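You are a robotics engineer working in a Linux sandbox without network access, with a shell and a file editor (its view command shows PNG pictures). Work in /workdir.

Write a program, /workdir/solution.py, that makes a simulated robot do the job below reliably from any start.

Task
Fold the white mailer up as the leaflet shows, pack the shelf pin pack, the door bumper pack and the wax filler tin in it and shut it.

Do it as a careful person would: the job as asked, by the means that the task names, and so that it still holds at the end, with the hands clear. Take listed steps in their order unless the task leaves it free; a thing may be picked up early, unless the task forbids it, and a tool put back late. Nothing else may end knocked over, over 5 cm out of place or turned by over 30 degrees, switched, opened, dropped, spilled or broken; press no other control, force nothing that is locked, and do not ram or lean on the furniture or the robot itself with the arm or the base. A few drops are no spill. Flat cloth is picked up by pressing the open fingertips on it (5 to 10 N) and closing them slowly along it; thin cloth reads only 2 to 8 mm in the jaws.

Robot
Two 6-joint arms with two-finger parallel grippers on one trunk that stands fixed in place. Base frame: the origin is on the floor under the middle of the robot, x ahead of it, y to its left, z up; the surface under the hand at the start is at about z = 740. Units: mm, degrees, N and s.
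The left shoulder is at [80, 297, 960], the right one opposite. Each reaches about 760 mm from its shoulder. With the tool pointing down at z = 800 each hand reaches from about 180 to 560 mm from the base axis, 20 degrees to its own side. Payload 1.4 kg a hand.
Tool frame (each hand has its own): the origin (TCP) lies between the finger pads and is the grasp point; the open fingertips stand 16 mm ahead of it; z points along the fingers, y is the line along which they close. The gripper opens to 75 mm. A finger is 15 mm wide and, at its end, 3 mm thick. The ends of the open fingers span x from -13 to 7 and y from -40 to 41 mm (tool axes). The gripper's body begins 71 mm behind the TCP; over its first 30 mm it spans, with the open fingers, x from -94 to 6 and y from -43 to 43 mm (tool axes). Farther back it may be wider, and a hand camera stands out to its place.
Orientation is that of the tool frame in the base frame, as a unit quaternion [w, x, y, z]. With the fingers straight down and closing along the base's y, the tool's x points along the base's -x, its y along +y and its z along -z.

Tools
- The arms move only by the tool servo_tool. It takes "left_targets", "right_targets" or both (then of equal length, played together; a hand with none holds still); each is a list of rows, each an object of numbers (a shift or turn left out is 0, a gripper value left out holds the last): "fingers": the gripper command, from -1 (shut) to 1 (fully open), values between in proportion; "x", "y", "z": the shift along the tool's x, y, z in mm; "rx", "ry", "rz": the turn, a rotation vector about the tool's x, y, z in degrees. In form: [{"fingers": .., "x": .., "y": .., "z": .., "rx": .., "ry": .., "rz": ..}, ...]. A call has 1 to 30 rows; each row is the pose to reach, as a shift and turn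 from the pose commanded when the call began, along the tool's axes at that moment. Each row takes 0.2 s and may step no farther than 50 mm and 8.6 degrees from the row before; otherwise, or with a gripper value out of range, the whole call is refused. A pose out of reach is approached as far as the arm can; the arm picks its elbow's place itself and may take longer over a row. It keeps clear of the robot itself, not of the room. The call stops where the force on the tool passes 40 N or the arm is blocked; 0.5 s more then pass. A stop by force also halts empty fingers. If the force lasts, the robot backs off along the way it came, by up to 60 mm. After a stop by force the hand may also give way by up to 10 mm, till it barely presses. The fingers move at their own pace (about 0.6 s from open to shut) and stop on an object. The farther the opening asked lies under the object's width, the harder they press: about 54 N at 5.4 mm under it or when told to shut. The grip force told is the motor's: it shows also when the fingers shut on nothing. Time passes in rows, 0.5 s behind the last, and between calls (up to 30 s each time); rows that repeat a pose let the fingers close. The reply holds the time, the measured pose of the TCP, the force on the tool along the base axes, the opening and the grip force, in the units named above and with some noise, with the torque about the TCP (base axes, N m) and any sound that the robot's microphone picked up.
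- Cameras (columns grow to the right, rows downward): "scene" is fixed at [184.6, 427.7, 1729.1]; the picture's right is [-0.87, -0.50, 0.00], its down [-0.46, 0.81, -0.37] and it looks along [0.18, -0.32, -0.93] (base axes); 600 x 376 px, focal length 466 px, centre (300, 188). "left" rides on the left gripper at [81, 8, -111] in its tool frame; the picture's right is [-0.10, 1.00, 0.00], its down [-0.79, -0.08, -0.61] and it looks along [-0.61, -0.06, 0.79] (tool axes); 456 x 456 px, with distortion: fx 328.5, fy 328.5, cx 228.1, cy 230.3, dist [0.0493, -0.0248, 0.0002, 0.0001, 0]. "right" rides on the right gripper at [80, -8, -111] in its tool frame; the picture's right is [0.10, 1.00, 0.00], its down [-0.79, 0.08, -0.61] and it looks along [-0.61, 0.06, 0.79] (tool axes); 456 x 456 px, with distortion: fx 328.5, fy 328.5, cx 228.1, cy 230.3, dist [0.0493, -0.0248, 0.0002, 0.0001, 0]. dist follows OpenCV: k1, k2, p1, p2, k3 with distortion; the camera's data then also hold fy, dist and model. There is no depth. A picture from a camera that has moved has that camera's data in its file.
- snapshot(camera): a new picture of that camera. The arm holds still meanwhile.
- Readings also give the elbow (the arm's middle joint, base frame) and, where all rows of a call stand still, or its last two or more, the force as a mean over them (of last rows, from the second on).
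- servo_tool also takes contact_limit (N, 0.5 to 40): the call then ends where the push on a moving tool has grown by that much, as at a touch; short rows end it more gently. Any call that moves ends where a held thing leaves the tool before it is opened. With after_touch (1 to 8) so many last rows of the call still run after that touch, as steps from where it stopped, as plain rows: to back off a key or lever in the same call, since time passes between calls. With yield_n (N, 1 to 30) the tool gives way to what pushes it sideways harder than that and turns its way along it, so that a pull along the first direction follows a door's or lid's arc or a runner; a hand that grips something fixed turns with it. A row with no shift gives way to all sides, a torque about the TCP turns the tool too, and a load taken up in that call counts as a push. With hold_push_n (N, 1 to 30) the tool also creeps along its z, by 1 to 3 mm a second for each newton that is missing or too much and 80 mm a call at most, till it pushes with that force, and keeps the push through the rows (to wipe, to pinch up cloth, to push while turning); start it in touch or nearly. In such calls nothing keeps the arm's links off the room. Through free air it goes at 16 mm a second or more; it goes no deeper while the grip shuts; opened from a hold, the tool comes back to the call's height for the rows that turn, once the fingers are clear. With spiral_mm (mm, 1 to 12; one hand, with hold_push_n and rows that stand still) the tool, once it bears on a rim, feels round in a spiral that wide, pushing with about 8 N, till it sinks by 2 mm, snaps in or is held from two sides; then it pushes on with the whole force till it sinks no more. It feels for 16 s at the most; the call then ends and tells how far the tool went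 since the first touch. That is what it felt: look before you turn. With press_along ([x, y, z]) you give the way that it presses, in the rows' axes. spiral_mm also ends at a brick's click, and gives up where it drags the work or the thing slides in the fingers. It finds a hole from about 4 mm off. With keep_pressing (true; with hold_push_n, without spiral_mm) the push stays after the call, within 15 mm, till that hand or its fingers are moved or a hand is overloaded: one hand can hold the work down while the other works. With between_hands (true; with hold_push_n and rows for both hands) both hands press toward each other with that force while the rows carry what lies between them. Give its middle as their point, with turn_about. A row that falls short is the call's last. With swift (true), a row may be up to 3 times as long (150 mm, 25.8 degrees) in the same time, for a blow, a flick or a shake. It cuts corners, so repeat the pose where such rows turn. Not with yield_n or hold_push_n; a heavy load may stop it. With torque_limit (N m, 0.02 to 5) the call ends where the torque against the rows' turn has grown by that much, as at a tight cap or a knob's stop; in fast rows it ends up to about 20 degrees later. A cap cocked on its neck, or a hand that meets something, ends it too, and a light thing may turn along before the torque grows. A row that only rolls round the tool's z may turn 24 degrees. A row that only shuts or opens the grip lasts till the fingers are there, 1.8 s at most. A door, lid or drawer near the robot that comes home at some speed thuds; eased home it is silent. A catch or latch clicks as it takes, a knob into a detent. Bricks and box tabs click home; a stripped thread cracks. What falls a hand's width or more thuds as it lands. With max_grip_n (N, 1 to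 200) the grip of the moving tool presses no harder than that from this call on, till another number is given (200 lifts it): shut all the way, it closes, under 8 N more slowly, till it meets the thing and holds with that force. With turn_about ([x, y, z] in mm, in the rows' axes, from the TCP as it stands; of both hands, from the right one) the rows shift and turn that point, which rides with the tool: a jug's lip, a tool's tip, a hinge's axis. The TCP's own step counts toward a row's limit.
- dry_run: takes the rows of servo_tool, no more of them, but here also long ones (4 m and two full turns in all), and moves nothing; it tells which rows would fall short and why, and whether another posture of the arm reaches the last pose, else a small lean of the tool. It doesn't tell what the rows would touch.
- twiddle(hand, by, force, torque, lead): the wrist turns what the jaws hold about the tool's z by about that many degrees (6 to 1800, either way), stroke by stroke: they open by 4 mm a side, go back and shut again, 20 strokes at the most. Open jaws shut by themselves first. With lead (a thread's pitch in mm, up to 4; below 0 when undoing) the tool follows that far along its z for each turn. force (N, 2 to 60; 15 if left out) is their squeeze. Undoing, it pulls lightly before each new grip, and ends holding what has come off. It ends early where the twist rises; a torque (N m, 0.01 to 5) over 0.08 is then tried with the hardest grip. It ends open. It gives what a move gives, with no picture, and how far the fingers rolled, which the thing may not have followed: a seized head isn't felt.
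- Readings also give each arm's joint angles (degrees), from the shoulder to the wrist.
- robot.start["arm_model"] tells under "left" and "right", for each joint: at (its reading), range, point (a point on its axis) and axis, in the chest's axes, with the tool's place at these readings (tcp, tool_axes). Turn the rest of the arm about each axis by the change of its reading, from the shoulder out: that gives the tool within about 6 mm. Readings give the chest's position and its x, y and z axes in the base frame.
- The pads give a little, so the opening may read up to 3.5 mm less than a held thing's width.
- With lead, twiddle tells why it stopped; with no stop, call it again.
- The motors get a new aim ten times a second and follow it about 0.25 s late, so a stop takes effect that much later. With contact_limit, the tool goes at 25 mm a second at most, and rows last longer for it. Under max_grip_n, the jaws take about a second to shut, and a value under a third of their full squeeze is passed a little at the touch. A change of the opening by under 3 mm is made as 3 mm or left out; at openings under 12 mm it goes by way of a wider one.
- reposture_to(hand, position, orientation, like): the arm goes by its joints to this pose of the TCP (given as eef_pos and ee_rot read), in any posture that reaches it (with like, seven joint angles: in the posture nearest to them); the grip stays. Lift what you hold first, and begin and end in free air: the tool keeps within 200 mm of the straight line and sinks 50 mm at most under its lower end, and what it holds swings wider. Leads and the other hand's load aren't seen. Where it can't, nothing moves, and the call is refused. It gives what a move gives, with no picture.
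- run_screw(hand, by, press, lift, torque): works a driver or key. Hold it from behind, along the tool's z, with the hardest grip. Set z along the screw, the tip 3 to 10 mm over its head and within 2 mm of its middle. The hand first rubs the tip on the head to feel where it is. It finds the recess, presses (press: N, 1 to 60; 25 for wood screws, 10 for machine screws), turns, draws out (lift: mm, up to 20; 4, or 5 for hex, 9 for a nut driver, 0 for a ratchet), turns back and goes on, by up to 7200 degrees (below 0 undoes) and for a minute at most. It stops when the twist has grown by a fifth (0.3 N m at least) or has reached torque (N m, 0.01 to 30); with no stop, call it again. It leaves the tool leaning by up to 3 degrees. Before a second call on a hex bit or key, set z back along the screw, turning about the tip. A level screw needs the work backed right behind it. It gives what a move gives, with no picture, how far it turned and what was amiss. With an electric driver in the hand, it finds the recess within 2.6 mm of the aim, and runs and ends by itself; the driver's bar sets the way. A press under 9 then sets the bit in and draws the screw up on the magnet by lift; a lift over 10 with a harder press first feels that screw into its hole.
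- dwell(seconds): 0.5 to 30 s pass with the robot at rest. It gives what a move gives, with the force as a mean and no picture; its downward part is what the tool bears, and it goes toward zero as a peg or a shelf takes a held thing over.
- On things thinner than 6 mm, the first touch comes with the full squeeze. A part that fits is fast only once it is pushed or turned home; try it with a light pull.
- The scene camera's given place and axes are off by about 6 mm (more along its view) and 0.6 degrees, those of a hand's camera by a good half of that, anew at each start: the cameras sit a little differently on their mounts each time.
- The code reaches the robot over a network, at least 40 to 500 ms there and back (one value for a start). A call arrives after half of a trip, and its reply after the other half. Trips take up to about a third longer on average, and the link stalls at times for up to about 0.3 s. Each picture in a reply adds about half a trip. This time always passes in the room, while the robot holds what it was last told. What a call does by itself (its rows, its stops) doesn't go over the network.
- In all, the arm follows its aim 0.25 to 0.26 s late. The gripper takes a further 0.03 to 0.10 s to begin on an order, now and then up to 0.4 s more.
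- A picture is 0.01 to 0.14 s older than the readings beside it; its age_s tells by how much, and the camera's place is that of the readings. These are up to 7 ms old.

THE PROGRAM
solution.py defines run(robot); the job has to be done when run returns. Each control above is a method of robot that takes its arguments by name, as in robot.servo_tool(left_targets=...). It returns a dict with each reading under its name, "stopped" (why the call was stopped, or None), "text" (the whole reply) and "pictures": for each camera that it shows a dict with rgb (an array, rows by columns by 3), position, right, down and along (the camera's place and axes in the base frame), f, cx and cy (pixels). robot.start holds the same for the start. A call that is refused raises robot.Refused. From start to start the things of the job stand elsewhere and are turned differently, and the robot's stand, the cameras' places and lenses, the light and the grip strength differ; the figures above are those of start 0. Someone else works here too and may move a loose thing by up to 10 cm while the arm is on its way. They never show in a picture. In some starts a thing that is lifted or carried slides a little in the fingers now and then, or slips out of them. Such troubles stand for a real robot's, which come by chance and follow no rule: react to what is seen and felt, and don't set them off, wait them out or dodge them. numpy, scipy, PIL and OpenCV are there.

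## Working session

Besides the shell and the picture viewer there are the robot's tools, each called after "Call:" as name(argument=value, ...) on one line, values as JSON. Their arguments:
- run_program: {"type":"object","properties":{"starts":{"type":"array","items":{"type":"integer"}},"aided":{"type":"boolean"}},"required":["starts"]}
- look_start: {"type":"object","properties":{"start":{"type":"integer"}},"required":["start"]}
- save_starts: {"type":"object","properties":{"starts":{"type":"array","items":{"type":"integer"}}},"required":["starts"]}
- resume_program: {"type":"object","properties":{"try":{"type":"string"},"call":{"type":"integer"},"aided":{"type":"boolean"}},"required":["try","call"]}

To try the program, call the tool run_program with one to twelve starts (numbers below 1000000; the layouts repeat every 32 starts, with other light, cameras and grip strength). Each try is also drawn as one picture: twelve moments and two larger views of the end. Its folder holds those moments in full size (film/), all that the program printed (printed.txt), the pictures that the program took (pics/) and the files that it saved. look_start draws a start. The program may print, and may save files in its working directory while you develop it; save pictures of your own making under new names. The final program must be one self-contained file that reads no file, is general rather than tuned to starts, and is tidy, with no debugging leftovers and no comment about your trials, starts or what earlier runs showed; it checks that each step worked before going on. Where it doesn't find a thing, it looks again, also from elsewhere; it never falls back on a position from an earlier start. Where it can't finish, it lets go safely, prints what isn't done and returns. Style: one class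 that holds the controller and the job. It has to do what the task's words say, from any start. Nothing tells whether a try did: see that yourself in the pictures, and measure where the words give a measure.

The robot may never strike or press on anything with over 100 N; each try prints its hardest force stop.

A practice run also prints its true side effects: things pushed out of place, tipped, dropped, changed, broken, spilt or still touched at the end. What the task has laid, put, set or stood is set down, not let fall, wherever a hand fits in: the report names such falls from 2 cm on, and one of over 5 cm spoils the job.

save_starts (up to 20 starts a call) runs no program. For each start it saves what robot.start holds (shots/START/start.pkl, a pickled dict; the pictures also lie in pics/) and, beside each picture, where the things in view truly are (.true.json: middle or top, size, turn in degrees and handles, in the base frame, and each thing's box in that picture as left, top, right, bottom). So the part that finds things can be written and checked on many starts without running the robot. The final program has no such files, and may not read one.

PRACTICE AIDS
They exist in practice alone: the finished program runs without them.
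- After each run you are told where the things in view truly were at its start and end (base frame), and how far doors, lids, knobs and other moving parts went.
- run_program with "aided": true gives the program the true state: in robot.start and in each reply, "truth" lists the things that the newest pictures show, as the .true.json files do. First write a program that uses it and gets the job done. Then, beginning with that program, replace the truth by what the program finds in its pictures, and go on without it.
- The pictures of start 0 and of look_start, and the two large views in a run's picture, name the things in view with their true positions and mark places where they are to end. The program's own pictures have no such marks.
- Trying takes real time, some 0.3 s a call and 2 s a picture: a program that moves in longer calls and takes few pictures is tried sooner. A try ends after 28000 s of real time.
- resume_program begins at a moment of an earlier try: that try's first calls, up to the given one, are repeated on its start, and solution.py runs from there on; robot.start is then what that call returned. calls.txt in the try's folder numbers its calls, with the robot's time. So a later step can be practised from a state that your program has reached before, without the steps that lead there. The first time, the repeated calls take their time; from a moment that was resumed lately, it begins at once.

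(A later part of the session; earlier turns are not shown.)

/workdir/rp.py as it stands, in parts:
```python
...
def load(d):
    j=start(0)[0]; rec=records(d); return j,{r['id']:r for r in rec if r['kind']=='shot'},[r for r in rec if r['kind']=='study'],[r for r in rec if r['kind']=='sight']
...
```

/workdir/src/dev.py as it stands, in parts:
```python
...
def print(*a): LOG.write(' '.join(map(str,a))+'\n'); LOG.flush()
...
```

```bash
cd /workdir && cat src/e_pack.py; cat sim.py; cat simall.sh; cat sumlog.py; cat /tmp/te.py
```

```text
    # ---------------------------------------------------------------- packing

    @staticmethod
    def clasp(x, y, way, lean, tilt=0):
        """Tool pose that holds a thing on the table at (x, y) and leans to the heading `way`."""
        return flat(x, y, way) @ shift(z=5 + abs(tilt) * 0.4) @ rx(tilt) @ shift(-lean / 6) @ tool(0, lean)

    def gate(self):
        """A pose beside the box from which the right hand gets both into it and round its lid."""
        return shift(z=110) @ self.clasp(385, -150, 195, 30)

    def fits(self, T, rise=55):
        """Whether the right hand gets from the gate down to a pose without touching the mailer."""
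        (low, room), (high, more) = self.reach(R, T), self.reach(R, shift(z=rise) @ T)
        return (min(room, more) > 3 and headroom(T) > 18 and clearance({**self.q, R: low}) > 8
                and not self.touches(R, [low, *np.linspace(high, self.reach(R, self.gate())[0], 8)], 8))

    def clasps(self, name):
        """The (heading, lean) with which the right hand can take a thing, the easiest first."""
        x, y, yaw = self.things[name]
        home = heading([60 - x, -300 - y])
        ways = home + np.arange(-80, 81, 20) if name == TIN else (yaw + 90, yaw - 90)
        options = [(way, lean) for way in ways for lean in range(0, 37, 6) if self.fits(self.clasp(x, y, way, lean))]
        return sorted(options, key=lambda option: abs(wrap(option[0] - home)) + abs(option[1] - 27))

    def holds(self, name):
        return abs(self.opening(R) - SIZES[name][0]) < 8

    def close_look(self, name, span=60):
        """Measures a thing's place with the hand's camera; tells whether it is about where it was."""
        before = self.things[name]
        if not self.sight(name, [self.shoot(R)], before[:2], span):
            self.move(R, self.gate(), by_joints=True)
            self.find(name)
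            return False
        return norm(np.subtract(self.things[name], before)[:2]) < 15

    def pick(self, name, way, lean):
        """Takes a thing from the table to the gate; tells whether it arrived."""
        turned = self.things[name][2]
        self.travel({R: shift(z=55) @ self.clasp(*self.things[name][:2], way, lean)}, {R: 75}, height=55)
        if not self.close_look(name):
            return False
        x, y, yaw = self.things[name]
        T = self.clasp(x, y, way + (wrap(2 * (yaw - turned)) / 2 if name != TIN else 0), lean)
        if not self.fits(T):
            return False
        self.move(R, shift(z=24) @ T, gap=SIZES[name][0] + 24)
        self.settle(R)
        self.move(R, T, step=8, wait=1)
        self.grip(R, 18)
        self.note('gripped', R)
        self.load = (name, T)
        self.move(R, shift(z=55) @ T, step=15)
        if self.holds(name):
            self.move(R, self.gate(), by_joints=True, step=24)
        return self.holds(name)

    def put(self, name, T, height):
        """Sets the held thing down from a height; tells whether it was still held then."""
        self.move(R, shift(z=height) @ T, by_joints=True, step=24)
        self.settle(R)
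        if not self.holds(name):
            return False
        self.move(R, shift(z=10) @ T, step=14)
        self.move(R, T, step=4, wait=1)
        self.note('down', R)
        held, self.load = self.holds(name), None
        self.fingers(R, SIZES[name][0] + 9, 3)
        self.move(R, shift(z=height) @ T, step=18)
        return held

    def free_spot(self, name, outlines, lean):
        """The nearest place right of the mailer where a thing is out of the way and in easy reach. It
        is set down there with the hand at some lean or, with none, slid there."""
        start, shoulder = np.array(self.things[name][:2]), np.array([60, -300])
        others = [other[:2] for key, other in self.things.items() if key != name]

        def merit(p):
            room = [norm(p - np.array(other)) - 35 for other in others]
            room += [norm(np.linspace(start, p, 12) - other).min() - 10 for other in others if lean is None]
            return min(*room, room_at(p, outlines), 55) - norm(p - start) / 100 - max(0, norm(p - shoulder) - 470) / 6

        spots = product(np.arange(max(self.near + 35, 260), 570, 10.0), np.arange(max(self.right, -180), -30, 10.0))
        for spot in sorted(spots, key=merit, reverse=True):
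            if all(self.fits(self.clasp(*spot, heading(shoulder - spot), k)) for k in (24, 30, lean or 24)):
                return spot
        raise Trouble(f'there is no room for the {name}')

    def fetch(self, name, outlines):
        """Brings a thing to a spot clear of some outlines, turned for an easy grip; draws it nearer
        with a fingertip if no grip reaches it."""
        options = self.clasps(name)
        spot = self.free_spot(name, outlines, max(options[0][1], 12) if options else None)
        self.note(f'fetch {name} to {spot} by {options[:1]}')
        if options:
            way, lean = options[0]
            if self.pick(name, way, lean):
                self.put(name, self.clasp(*spot, heading([60 - spot[0], -300 - spot[1]]), max(lean, 12)), 55)
        else:
            start = np.array(self.things[name][:2])
            way, home = spot - start, heading((60, -300) - start)
            touch = shift(*start + 8 * way / norm(way), TABLE + SIZES[name][2])
            poses = (touch @ tool(home + aside + roll, lean, home + aside)
                     for lean in (20, 32, 44, 52, 58, 63) for aside in (0, 20, 40) for roll in (0, 85, -85))
            T = next((T for T in poses if all(self.fits(shift(*way * k / 5) @ T, 16) for k in range(6))), None)
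            if T is None:
                raise Trouble(f'the {name} lies out of reach')
            self.travel({R: shift(z=16) @ T}, {R: 0}, height=SIZES[name][2] + 16, max_grip_n=20)
            if self.close_look(name) and norm(self.things[name][:2] - start) < 10:
                self.move(R, T, step=5)
                self.press(R, 6)
                self.move(R, shift(*way) @ T, force=(*3.8 * unit(way), -6), step=12, wait=1)
                self.note('drawn', R)
                self.relax(R)
                self.move(R, shift(z=40) @ self.aim(R))
        self.move(R, self.gate(), gap=75, by_joints=True, step=42, swing=8)
        self.find(name)

    def pack(self, name):
        x, y, way, (least, most), tilt = BERTHS[name]
        for _ in range(8):
            options = [option for option in self.clasps(name) if least - 6 <= option[1] <= most + 6]
            if not options:
                self.fetch(name, self.footprint(self.box))
                continue
            grasp = min(options, key=lambda option: abs(option[1] - np.clip(option[1], least, most)))
            self.note(f'{name} {grasp}')
            if self.pick(name, *grasp):
                self.look()
                T = shift(z=3.5) @ self.clasp(*apply(self.box, (x, y, 0))[:2], unflat(self.box)[2] + way,
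                                              np.clip(grasp[1], least, most), tilt)
                beside = shift(-25, -150, 95) @ T
                self.move(R, beside, by_joints=True, step=24)
                done = self.put(name, T, 95)
                seen = self.sight(name, [self.shoot(R)], apply(T, TIP)[:2], 40)
                self.move(R, beside)
                if done:
                    self.move(R, self.gate(), by_joints=True, step=42, swing=8)
                    return self.things.pop(name)
            self.move(R, self.gate(), gap=75, by_joints=True, step=42, swing=8)
            self.find(name)
        raise Trouble(f'the {name} does not get into the mailer')

    def step_pack(self):
        self.travel({R: self.gate()}, {R: 75})
        self.look(R)
        self.find(*self.things)
        for name in [name for name in SIZES if name in self.things]:
            self.pack(name)
            self.report()
# kinematic dry run of solution.py: reach, arm/bench clearance, hand body vs table and panels.  sim.py [layouts...]
import sys,pickle,numpy as np,cv2,json,glob
src=open('solution.py').read().replace("LOG=open('log.txt','w')","LOG=open('/tmp/simlog%d.txt','w')"%__import__('os').getpid()).replace("'states.pkl','wb'","'/dev/null','wb'").replace("'rec.pkl','wb'","'/dev/null','wb'")
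G={}; exec(src,G); globals().update({k:v for k,v in G.items() if k not in('print','run') and k[0]!='_'})
BODY=np.array([[x,y,z] for x in(-94,-70,-44,-20,6) for y in(-43,-20,0,20,43) for z in(-71,-101)]+[[-44+32*cos(a),32*sin(a),z] for a in range(0,360,45) for z in(-125,-150,-185)],float)
CAMB=np.array([[81+x,y,-111+z] for x in(-21,21) for y in(-21,0,21) for z in(-18,12)],float)
def fingers(g): return np.array([[x,s*(g/2+t),z] for s in(1,-1) for z,xs,th in((16,(-2,6),2),(-9,(-14,6),7),(-40,(-34,-14,6),14),(-65,(-52,-22,6),20)) for x in xs for t in(0,th)],float)
def stack():
    f=sys._getframe(1); names=[]
    while f: names.append((f.f_code.co_name,f.f_lineno)); f=f.f_back
    return names
class Fake:
    Refused=KeyError
    def __init__(s,st,B,items):
        s.items=items; s.held=None; s.lastgap=0; s.pushed=False
        s.start=dict(st); s.t=0; s.job=None; s.B0=B; s.rep={}; s.n=0; s.pics=0
    def reply(s):
        r=dict(s.start); r['time_s']=s.t; r['stopped']=None; s.n+=1; j=s.job; who=[n for n,l in stack()]
        for h,T in s.T.items():
            T=forward(h,j.q[h]); q=Rotation.from_matrix(T[:3,:3]).as_quat()
            r[h+'_grip_force']=0; r[h+'_eef_pos']=T[:3,3]; r[h+'_ee_rot']=[q[3],*q[:3]]; r[h+'_finger_gap']=max(j.gap[h],8.6 if {'take_wall','roll_side'}&set(who) else 60 if 'pinch_up' in who else 2.2)
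        tip=apply(j.aim(R),TIP)
        if j.gap[R]>0: s.held=None
        elif s.held is None and (s.lastgap>0 or abs(tip[2]-TABLE-18)<1.5):
            for t in s.items.values():
                if norm(tip-t['centre'])<16: s.held=t; s.rel=inv(j.aim(R))@flat(*t['centre'][:2],t['yaw']); s.w=t['size'][0]-1 if s.lastgap>0 else 0
        if s.held and not s.w and not norm(j.force[R]) and s.pushed: s.held=None
        s.lastgap=j.gap[R]; s.pushed=norm(j.force[R])>0
        if s.held:
            r['right_finger_gap']=s.w; x,y,a=unflat(j.aim(R)@s.rel); s.held['centre']=[x,y,749] if s.w else [*tip[:2],749]; s.held['yaw']=a if s.w else s.held['yaw']
        if s.job.force[L][2]<-25 or s.job.force[R][2]<-25: r['heard']='click, click'
        return r
    def worst(s,k,v,w=''):
        names=stack(); step=[n for n,l in names if n.startswith('step_')]; sub=[f'{n}:{l}' for n,l in names if n not in('worst','check','servo_tool','call','stream','play','move','move_both','travel','hook','approach','solve2','between','<listcomp>')][0]
        d=s.rep.setdefault(step[0] if step else '-',{})
        if v<d.get(k,(1e9,))[0]: d[k]=(v,sub,w)
    def check(s,Q,gaps,transit):
        j=s.job; q=dict(j.q); n=len(next(iter(Q.values())))
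        PF={k:inv(j.panel(k)) for k in PANELS}
        for i in range(n):
            q.update({h:Q[h][i] for h in Q}); s.worst('clear',clearance(q))
            for h in Q:
                T=j.place(h,q[h]); s.worst('room',j.reach(h,T)[1],h[0]+str(np.argmin(np.minimum(q[h]-LIMITS[:,0],LIMITS[:,1]-q[h]))))
                P=apply(T,np.r_[BODY,CAMB+[0,8*SIGN[h],0]]); s.worst('table',P[:,2].min()-TABLE)
                if transit: P=np.r_[P,apply(T,fingers(j.gap[h]))]
                for k,F in PF.items():
                    p=apply(F,P); o=np.array(PANELS[k][2],np.float32); lo,hi=o.min(0),o.max(0)
                    d=np.hypot(norm(np.maximum(np.maximum(lo-p[:,:2],p[:,:2]-hi),0)),p[:,2]); m=d.argmin()
                    if abs(F[2,2])<.99 and d[m]<12: s.worst('panel',np.hypot(min(0,cv2.pointPolygonTest(o,tuple(map(float,p[m,:2])),True)),p[m,2])-1.5,f'{h[0]} {k} '+('body' if m<len(BODY) else 'cam' if m<len(BODY)+len(CAMB) else 'finger'))
    def servo_tool(s,**k):
        for h in s.T:
            T0=s.T[h]
            for w in k.get(h+'_targets',[]):
                T=T0@shift(w['x'],w['y'],w['z'])@turn([w['rx'],w['ry'],w['rz']]); D=inv(s.T[h])@T
                assert norm(D[:3,3])<50 and norm(turn_of(D))<8.6,(s.n,D)
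                s.T[h]=T
        s.t+=.8+.2*len(k.get('left_targets',k.get('right_targets'))); return s.reply()
    def dwell(s,seconds): s.t+=seconds; return s.reply()
play=Job.play; solve=Job.solve
def solve2(j,h,T):
    q=solve(j,h,T); names=[n for n,l in stack()]
    if 'travel' not in names: f.worst('lean',-norm(turn_of(inv(T)@j.place(h,q))))
    return q
Job.solve=solve2
def hook(j,Q,gaps=None,forces=None,**k):
    f.check(Q,gaps,sys._getframe(1).f_locals.get('by_joints')); play(j,Q,gaps,forces,**k)
Job.play=hook; init=Job.__init__
def init2(j,r): init(j,r); f.T=dict(j.sent); f.job=j
Job.__init__=init2
def shoot(j,c): f.pics+=1; return SimpleNamespace(camera=c)
def study(j,shots,doubt):
    for k in j.doubt: j.doubt[k]=2
def sight(j,name,*a,**k): t=f.items[name]; j.things[name]=(*t['centre'][:2],t['yaw']); return True
def calibrate(j):
    j.park(L,R); j.box=flat(*f.B0)
    if N>31:
        g=np.random.default_rng(N)
        for h in SIGN: j.error[h][6:12]=np.clip(g.normal(size=6),-1.9,1.9)*(.6,.5,.5,2.8,2.2,3); j.stand[h]=j.footing(h)
    for h in SIGN: n=len(j.survey(h)); j.park(h); f.worst('views',n)
Dev.table_edge=lambda j,shots: f.E
Dev.shoot,Dev.study,Dev.sight,Dev.calibrate=shoot,study,sight,calibrate
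EDGE=pickle.load(open('edge.pkl','rb'))
LIM={'room':0,'lean':-3.5,'clear':3,'table':7,'panel':4,'views':6}
for N in map(int,sys.argv[1:] or [18]):
    th={t['name']:t for g in glob.glob(f'shots/{N%32}/pics/*.true.json') for t in json.load(open(g))['things']}
    if N%32==29: th[TIN]=dict(centre=[360,-20,749],yaw=0,size=[48,48,18])
    f=Fake(pickle.load(open(f'shots/{N%32}/start.pkl','rb')),[*th['white mailer']['centre'][:2],th['white mailer']['yaw']],{k:t for k,t in th.items() if k in SIZES})
    f.E=EDGE[N%32]
    at=G['LOG'].tell(); G['run'](f); t=open('/tmp/simlog%d.txt'%__import__('os').getpid()).read()[at:]
    print(f'#{N}',*[l[:150] for l in t.split('\n') if 'TROUBLE' in l][:1],('FAIL' if 'Trouble' in t else t[t.find('  File'):][-400:]) if '  File' in t else 'ok',round(f.t),'y',round(f.job.bench[1]),'fetch',[(w[:4],*[round(float(v)) for v in re.findall(r'-?\d+\.\d+',p)]) for w,p in re.findall(r'fetch (\S+) .*? to (.*?) by',t.replace('float64',''))])
    for st,d in f.rep.items():
        o=[f'{k} {v[0]:.0f} ({v[1]} {v[2]});' for k,v in d.items() if v[0]<LIM[k] and not(k=='panel' and v[1].split(':')[0] in('roll_side','pin','bear','latch','follow','step_lid','carry'))]
        if o: print(f'   {st[5:]:12}',*o)
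#!/bin/bash
cd /workdir; a=${1:-32}; python3 sim.py $(seq $a $((a+15))) > /tmp/s1 & python3 sim.py $(seq $((a+16)) $((a+31))) > /tmp/s2; wait; cat /tmp/s1 /tmp/s2 | cut -c1-${2:-200} | tr -d "'"
# sumlog.py RUN [step...] : summary of all starts of a run; with steps: the full lines of those steps
import sys,glob,re
run=sys.argv[1]; want=sys.argv[2:]
for f in sorted(glob.glob(f'runs/{run}*/log.txt'),key=lambda f:int(re.search(r'start(\d+)',f)[1])):
    t=open(f).read(); parts=re.split(r'^== (\w+) ',t,flags=re.M); S=dict(zip(parts[1::2],parts[2::2]))
    print('#'+re.search(r'start(\d+)',f)[1],'->',parts[-2],parts[-1].split('\n')[0],'CRASH '+t[t.find('  File'):][-200:].replace('\n',' ') if '  File' in t and 'Trouble(' not in t else '')
    if want:
        for w in want: print(re.sub(r'stopped in row \d+ ','',S.get(w,'')).rstrip())
        continue
    o=[]; n=lambda s,p:len(re.findall(p,S.get(s,'')))
    rest=lambda s,k:'/'.join(re.findall(r'look (?:pinch_up|stand_up|twist_in|fold_wing|raise_back|step_tuck|step_lid) [^\n]*? '+k+r'=(-?\d+)',S.get(s,'')))
    for s,k in(('front','front'),('front_ears','rfe'),('front_ears','lfe'),('crease_sides','ri'),('crease_sides','li'),('back_ears','rbe'),('back_ears','lbe'),('wings','rw'),('wings','lw'),('tuck','tuck'),('lid','lid')):
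        if s in S: o.append(k+' '+rest(s,k))
    for s in('left_side','right_side'):
        if s in S: o.append(s[0].upper()+':'+''.join('|' if 'shut' in l else 'j' if 'jaws' in l else '*' if 'click' in l else '.' for l in S[s].split('\n') if re.search(r'\] (shut|jaws|\d\d [lr] )|click,|!! +click',l)))
    print('  fetch',n('clear','fetch'),n('pack','fetch'),'drag',n('turn','look drag')//2,'carry',n('carry','gripped'),'; '.join(o))
    for s in S:
        for l in S[s].split('\n'):
            if re.search('TROUBLE|FIX|LOST|NONE|thud',l): print('   ',s,re.sub(r'\s+',' ',l)[:150])
    it=re.findall(r'items (.*)',t)
    if it: print('   ',re.sub(r'\.|(?<=\[) +','',re.sub(r'\s+',' ',it[-1])))
import sys; sys.path.insert(0,'/workdir')
from rp import *
EE={}; o=[]
for n in range(32):
    j,st,th=start(n); m=th['white mailer']; j.box=flat(*m['centre'][:2],m['yaw'])
    al=[t for g in glob.glob(f'/workdir/shots/{n}/pics/*.true.json') for t in json.load(open(g))['things']]
    E=[t['centre'][0]-200 for t in al if 'liner' in t['name']]+[t['centre'][0]-70 for t in al if 'spin cap' in t['name']]
    sh=[j.develop(c,p) for c,p in st['pictures'].items()]; e=j.table_edge(sh[:]); e1=j.table_edge([s for s in sh if s.camera=='scene']); EE[n]=E[0] if E else 50*round(e/50); o.append(f'{n}:{EE[n]:.0f}{"" if E else "?"}{e-EE[n]:+.0f}{e1-EE[n]:+.0f}')
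print(*o); pickle.dump(EE,open('/workdir/edge.pkl','wb')); o=[]
for d in sorted(glob.glob('/workdir/runs/053*')):
    j,S,T,G=load(d.split('/')[-1]); n=int(d.split('start')[1])
    if G: o.append(f'{n}:{j.table_edge(setup(j,S,G[0]))-EE[n%32]:+.0f}')
print(*o)
```

```bash
cd /workdir; cat rp.py; cat rs.py
```

```text
# replay recorded looks:  rp.py dir... [-dCALL,CALL draws]
from off import *
def short(n): return ''.join(w[0] for w in n.split()) if ' ' in n else n
def load(d):
    j=start(0)[0]; rec=records(d); return j,{r['id']:r for r in rec if r['kind']=='shot'},[r for r in rec if r['kind']=='study'],[r for r in rec if r['kind']=='sight']
def setup(j,S,r):
    j.error={k:v.copy() for k,v in r['error'].items()}; j.stand={h:j.footing(h) for h in SIGN}; j.box=r['box']; j.angle=dict(r['angle']); j.doubt=dict(r.get('doubt',{}))
    return [reshot(j,S[i]) for i in r['ids']]
def replay(j,S,r,verbose=True):
    shots=setup(j,S,r); o=''; bad=False
    try: j.study(shots,r['arg'])
    except Trouble: o='LOST'; bad=True
    e=unflat(j.box)-r['B'][:3]-r['bias']; e[2]=wrap(e[2])
    if abs(e).max()>3.2: o+=f' e{e}'; bad=True
    for k in r['doubt']:
        d=j.angle[k]-r['truth'].get(k,np.nan)
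        if abs(d)>max(3,j.doubt[k]) or (r['doubt'][k]>4 and j.doubt[k]>4 and k in r['truth']): o+=f' {short(k)}={j.angle[k]:.0f}({d:+.0f}~{j.doubt[k]:.0f})'; bad=True
    if bad and verbose: print(r['ids'][-1][0],r['who'],o)
    return shots,bad
if __name__=='__main__':
    dr=[int(c) for a in sys.argv if a[:2]=='-d' for c in a[2:].split(',')]; ims=[]
    for d in [a for a in sys.argv[1:] if a[0]!='-']:
        j,S,T,_=load(d); print('#',d)
        for r in T:
            if r['bias'] is None or (dr and r['ids'][-1][0] not in dr) or not r['doubt']: continue
            shots,bad=replay(j,S,r)
            if dr: ims+=[draw(j,s,1,f'{s.id}') for s in shots[::-1]]
    if ims: sheet(ims,4,scale=.8 if len(ims)>2 else 1)
# replay sightings: rs.py RUN [start:call,...]  (lists bad ones; draws the given ones)
from rp import *
run=sys.argv[1]; dr=[tuple(map(int,a.split(':'))) for a in sys.argv[2:]]; ims=[]; E=[]
for d in sorted(glob.glob(f'runs/{run}*')):
    n=int(d.split('start')[1])
    if dr and n not in [a for a,b in dr]: continue
    j,S,T,G=load(d[5:]); o=[]; good=[]; drawn=set()
    for r in G[:26]:
        c=r['ids'][-1][0]
        if (dr and (n,c) not in dr) or not r['truth']: continue
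        shots=setup(j,S,r); t=np.array(r['truth']['centre'][:2])+(0 if r['bias'] is None else r['bias'][:2])
        F=[j.spot(r['name'],s,np.array(r['middle']),r['span']) for s in shots]; sc,p=max(F,key=lambda f:f[0])
        e=norm(np.array(p[:2])-t) if p else 999
        if sc<.28 or e>12: o.append(f"{c}{r['name'][:1]}:{sc:.2f}"+(f"@{p[0]:.0f},{p[1]:.0f}" if e>12 and sc>.2 else ''))
        else: good.append(sc); E.append((e,abs(wrap(2*(p[2]-r['truth']['yaw']))/2)*(r['name']!=TIN)))
        if dr and c not in drawn: drawn.add(c); ims+=[draw(j,s,1,f'{n} {s.id}') for s in shots]
    print(n,f'good {len(good)} min {min(good+[9]):.2f}',*o[:14])
if ims: sheet(ims,4,scale=.7)
print(np.percentile(E,[50,90,100],0).T)
```

```bash
cd /workdir && python3 sumlog.py 053 | cut -c1-220; python3 -c "
import pickle;print(pickle.load(open('edge.pkl','rb')))"
```

```text
#64 -> left_side [352] t=600 
  fetch 2 0 drag 2 carry 1 front 2/2/8/8/29/30/51/90; rfe -18/93; lfe -20/-20/-20/93; ri 24/28; li 26; rbe 24/25/50/93; lbe 24/24/50/92; L:|.j....*.
    left_side  [420] TROUBLE stopped in row 1 (right hand): the force on the tool passed its limit at 40 N (the readings are from after the @ fingers:521 let_go:106
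    left_side [447] sight shel NONE 
    left_side [447] sight door [298. -64. -46.] e[ 59. -224. 4.] FIX
    left_side [447] sight wax NONE 
    left_side [450] sight shel NONE 
    left_side [450] sight wax NONE 
    left_side  [454] TROUBLE right hand out of reach, approached as far as the arm can: row 7 (row 7: the arm would meet the other arm; sho @ travel:571 approach:79
    left_side [468] look recover 0.93 front=82(-8~2)FIX back=87(+0~2)? ri=27(+0~20)? rfe=91(+0~20)? rbe=91(+0~20)? 
    left_side [475] sight door [298. -64. -46.] e[ 66. -225. 48.] FIX
    left_side [475] sight wax NONE 
    left_side  [488] TROUBLE the left hand has not got hold of the card @ take:1058 raise_back:1185 step_left_side:1367
#65 -> calibrate [0] t=0 
  fetch 0 0 drag 0 carry 0 
    calibrate  [25] TROUBLE right hand out of reach, approached as far as the arm can: row 8 (row 8: the arm would meet the other arm; sho @ travel:571 survey:843 c
    calibrate  [59] TROUBLE right hand out of reach, approached as far as the arm can: row 8 (row 8: the arm would meet the other arm; sho @ travel:571 survey:843 c
    calibrate  [93] TROUBLE right hand out of reach, approached as far as the arm can: row 8 (row 8: the arm would meet the other arm; sho @ travel:571 survey:843 c
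#66 -> left_side [295] t=510 
  fetch 0 0 drag 2 carry 1 front 8/8/29/30/51/89; rfe -17/92; lfe -20/-20/-17/92; ri 24/27; li 26; rbe 24/24/49/93; lbe 24/24/52/92; L:|.j...*.
    left_side  [362] TROUBLE stopped in row 1 (right hand): the force on the tool passed its limit at 40 N (the readings are from after the @ fingers:521 let_go:106
    left_side  [390] TROUBLE right hand out of reach, approached as far as the arm can: row 11 (row 11: the arm would meet the other arm; s @ travel:571 approach:79
    left_side  [421] TROUBLE the left hand has not got hold of the card @ take:1058 raise_back:1185 step_left_side:1367
#68 -> end [639] t=1020 
  fetch 2 1 drag 2 carry 1 front 6/6/27/27/51/90; rfe -18/93; lfe -20/-20/-20/92; ri 24/28; li 27; rbe 24/24/50/93; lbe 24/24/50/92; rw 89; lw 88; tuck 0/46; lid 98; L:|.j.*.; R:|.j..*.
    clear [58] sight door [635. -28. -87.] e[ 37. 22. -89.] FIX
    right_side [415] look roll_side 0.70 ro=34(+0~2)? ri=29(+0~6)? rbe=80(-6~2)FIX B(382,119,-89,0) ro:33 rt:1 ri:28 front:88 rbe:86
    pack [508] sight door NONE 
    lid [637] look step_lid 0.75 e[480.5 235.5 4. ] FIXBOX lid=98(+7~2)FIX lt=80(+3~0) B(373,42,-94,0)
    shel [-46 9 12] -179 t0 door [27 -18 11] 89 t0 wax [24 33 12] -137 t0
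#71 -> left_side [304] t=500 
  fetch 0 0 drag 2 carry 1 front 0/-0/16/16/42/89; rfe -16/93; lfe -20/-20/-16/92; ri 24/27; li 27; rbe 24/24/49/92; lbe 23/24/49/92; L:|.jjj......|.jj......|.jj...*.
    calibrate [37] sight wax NONE 
    left_side  [414] TROUBLE stopped in row 1 (right hand): the force on the tool passed its limit at 40 N (the readings are from after the @ fingers:521 let_go:106
    left_side [433] look recover 0.83 e[ 2.6 -0.4 -0.5] ri=29(+3~2) rfe=90(+2~2) rbe=91(+6~20)FIX 
    left_side [438] sight door [ 588. -90. -136.] e[ 9. -1. -26.] FIX
    left_side [438] sight wax NONE 
    left_side  [451] TROUBLE the left hand has not got hold of the card @ take:1058 raise_back:1185 step_left_side:1367
    left_side  [482] TROUBLE the left hand has not got hold of the card @ take:1058 raise_back:1185 step_left_side:1367
#72 -> end [595] t=1097 
  fetch 0 0 drag 2 carry 1 front 24/24/48/89; rfe -16/93; lfe -20/-20/-20/92; ri 24/27; li 28; rbe 24/25/50/92; lbe 22/22/50/92; rw 90; lw 89; tuck 0/46; lid 88; L:|.jjj......|.j..*.; R:|.j.*.
    pack [410] sight door [ 355. -131. -51.] e[ 183. -265. -25.] FIX
    pack [410] sight wax NONE 
    wings [519] look fold_wing 0.62 e[ 4.6 2.3 -0.9] back=86(-3~2) lid=4(+5~2)FIX ri=100(+3~0) rw=90(+0~2) tuck:-1 rw:90
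    shel [-41 6 12] 179 t0 door [22 -17 11] 90 t0 wax [35 32 12] -21 t0
#74 -> end [648] t=1072 
  fetch 0 0 drag 2 carry 1 front 24/24/48/90; rfe -18/93; lfe -20/-20/-20/92; ri 27; li 28; rbe 5/5/28/28/52/93; lbe 24/24/50/91; rw 89; lw 88; tuck 0/44; lid 90/95; L:|.jjj.....|.jjj.....|.jjj......|*.jj; R:|.j......|.j
    pack [477] sight wax NONE 
    lid [646] look step_lid LOST e[-4.1 -3.9 1.1] lid=90(-2~5) 
    shel [-38 4 12] -180 t0 door [30 -15 11] -90 t0 wax [37 35 12] 50 t0
#77 -> left_side [303] t=641 
  fetch 0 0 drag 2 carry 1 front 2/3/25/25/50/89; rfe -20/93; lfe -20/-20/-20/93; ri 24/27; li 28; rbe 25/25/51/93; lbe 24/25/51/92; L:|.j*.
    left_side [332] look step_left_side 0.74 back=97(+6~2)FIX B(369,190,-87,0) back:92
    left_side  [367] TROUBLE stopped in row 1 (right hand): the force on the tool passed its limit at 40 N (the readings are from after the @ fingers:521 let_go:106
    left_side  [395] TROUBLE right hand out of reach, approached as far as the arm can: row 12 (row 12: the arm would meet the other arm; s @ travel:571 approach:79
    left_side  [426] TROUBLE the left hand has not got hold of the card @ take:1058 raise_back:1185 step_left_side:1367
#84 -> left_side [300] t=536 
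  fetch 0 0 drag 2 carry 1 front 8/9/30/30/52/89; rfe -17/93; lfe -20/-20/-18/92; ri 24/27; li 27; rbe 23/24/50/93; lbe 23/24/50/92; L:|.j...*.
    calibrate [35] sight door [ 556. -161. -69.] e[-194. -232. 71.] FIX
    left_side  [366] TROUBLE stopped in row 1 (right hand): the force on the tool passed its limit at 40 N (the readings are from after the @ fingers:521 let_go:106
    left_side [393] sight shel NONE 
    left_side [393] sight door [ 556. -161. -69.] e[-194. -238. 71.] FIX
    left_side [396] sight shel NONE 
    left_side  [400] TROUBLE right hand out of reach, approached as far as the arm can: row 6 (row 6: the arm would meet the other arm; sho @ travel:571 approach:79
    left_side [421] sight shel NONE 
    left_side [424] sight shel NONE 
    left_side  [437] TROUBLE the left hand has not got hold of the card @ take:1058 raise_back:1185 step_left_side:1367
#85 -> turn [114] t=196 
  fetch 6 0 drag 9 carry 0 
    clear  [61] TROUBLE stopped in row 10 (right hand): the force on the tool passed its limit at 40 N (the readings are from after th @ fetch:1506 step_clear:1
    clear [75] sight door [ 546. -31. -168.] e[ -4. -218. -90.] FIX
    clear [77] sight door [550. -23. 13.] e[ 12. 30. -57.] FIX
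    turn [129] look drag 0.97 e[-34.4 -65.4 58.1] FIXBOX 
    turn [133] look drag 0.97 e[-34.2 -65.9 58.1] FIXBOX 
    turn [144] look drag 0.95 e[ -5.4 -121.8 96.7] FIXBOX 
    turn [148] look drag LOST 
    turn [175] look drag 0.90 e[-76.8 243. -14.3] FIXBOX 
    turn [179] look drag 0.96 e[-76.1 241.9 -14.2] FIXBOX 
    turn  [188] !! thud
    turn [191] look drag LOST e[-85. 245.5 -23. ] FIXBOX 
    turn [195] look drag LOST 
    turn [205] look drag LOST e[ 0. 147.3 0. ] FIXBOX 
    turn [209] look drag LOST 
    turn [219] look drag LOST e[ 0. 147.3 0. ] FIXBOX 
    turn [223] look drag LOST 
    turn [235] look drag LOST e[-85. 245.5 -23. ] FIXBOX 
    turn  [235] TROUBLE the blank does not turn @ step_turn:1328
    turn [249] look recover LOST 
    turn [251] look recover LOST 
    turn [257] look drag LOST 
    turn [269] look drag LOST e[-85. 245.5 -23. ] FIXBOX 
    turn [273] look drag LOST e[ 662. -389. -133.] FIXBOX B(-168,463,176,180)
    turn  [273] TROUBLE the hands find no hold to slide the blank @ drag:1016 step_turn:1327
    turn [287] look recover LOST 
    turn [289] look recover LOST 
    turn  [291] TROUBLE the hands find no hold to slide the blank @ drag:1016 step_turn:1327
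#88 -> left_side [349] t=642 
  fetch 0 0 drag 4 carry 1 front 22/23/47/90; rfe -19/93; lfe -20/-20/-19/93; ri 28; li -1/-0/-1/-0/26; rbe 24/24/51/93; lbe 24/25/51/92; L:|.j..*.
    calibrate [33] sight shel NONE 
    calibrate [33] sight door [ 498. -221. 107.] e[ -87. -173. 81.] FIX
    calibrate [36] sight shel NONE 
    calibrate [39] sight shel NONE 
    left_side  [415] TROUBLE stopped in row 1 (right hand): the force on the tool passed its limit at 40 N (the readings are from after the @ fingers:521 let_go:106
    left_side [436] sight door [ 498. -221. 107.] e[ -87. -176. 81.] FIX
    left_side  [446] TROUBLE the left hand has not got hold of the card @ take:1058 raise_back:1185 step_left_side:1367
    left_side  [477] TROUBLE the left hand has not got hold of the card @ take:1058 raise_back:1185 step_left_side:1367
#93 -> pack [537] t=853 
  fetch 6 0 drag 3 carry 2 front 23/24/48/89; rfe -17/94; lfe -20/-20/-20/92; ri 9/9/32; li 26; rbe 22/22/49/93; lbe 5/5/27/28/82; L:|.jjj......|.jjj.....|.j....*.; R:|.j*.
    carry [204] look step_carry 0.93 front=89(+0~2) rfe=-6(+11~2)FIX lfe=-20(-3~8) B(386,209,-89,0) front:89
    left_side [419] look step_left_side LOST e[13.1 0.3 -5. ] FIXBOX lbe=83(-4~2) B(347,222,-79,0) back:89
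    pack [545] sight shel NONE 
    pack [553] sight shel NONE 
    pack [561] sight shel NONE 
    pack [569] sight shel NONE 
    pack [577] sight shel NONE 
    pack [585] sight shel NONE 
    pack [593] sight shel NONE 
    pack [601] sight shel NONE 
    pack  [607] TROUBLE the shelf pin pack does not get into the mailer @ pack:1536 step_pack:1543
    pack [628] sight shel NONE 
    pack [636] sight shel NONE 
    pack [644] sight shel NONE 
    pack [652] sight shel NONE 
    pack [660] sight shel NONE 
    pack [668] sight shel NONE 
    pack [676] sight shel NONE 
    pack [684] sight shel NONE 
    pack  [690] TROUBLE the shelf pin pack does not get into the mailer @ pack:1536 step_pack:1543
    pack [711] sight shel NONE 
    pack [719] sight shel NONE 
    pack [727] sight shel NONE 
    pack [735] sight shel NONE 
    pack [743] sight shel NONE 
    pack [751] sight shel NONE 
    pack [759] sight shel NONE 
    pack [767] sight shel NONE 
    pack  [773] TROUBLE the shelf pin pack does not get into the mailer @ pack:1536 step_pack:1543
{0: 200.0, 1: 250, 2: 250.0, 3: 250, 4: 300.0, 5: 200.0, 6: 200.0, 7: 250.0, 8: 300.0, 9: 350.0, 10: 300.0, 11: 200.0, 12: 250.0, 13: 350, 14: 250.0, 15: 300.0, 16: 250.0, 17: 300.0, 18: 300.0, 19: 300.0, 20: 200.0, 21: 300.0, 22: 250.0, 23: 200.0, 24: 250, 25: 350, 26: 350.0, 27: 250.0, 28: 250.0, 29: 300.0, 30: 200.0, 31: 250.0}
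```

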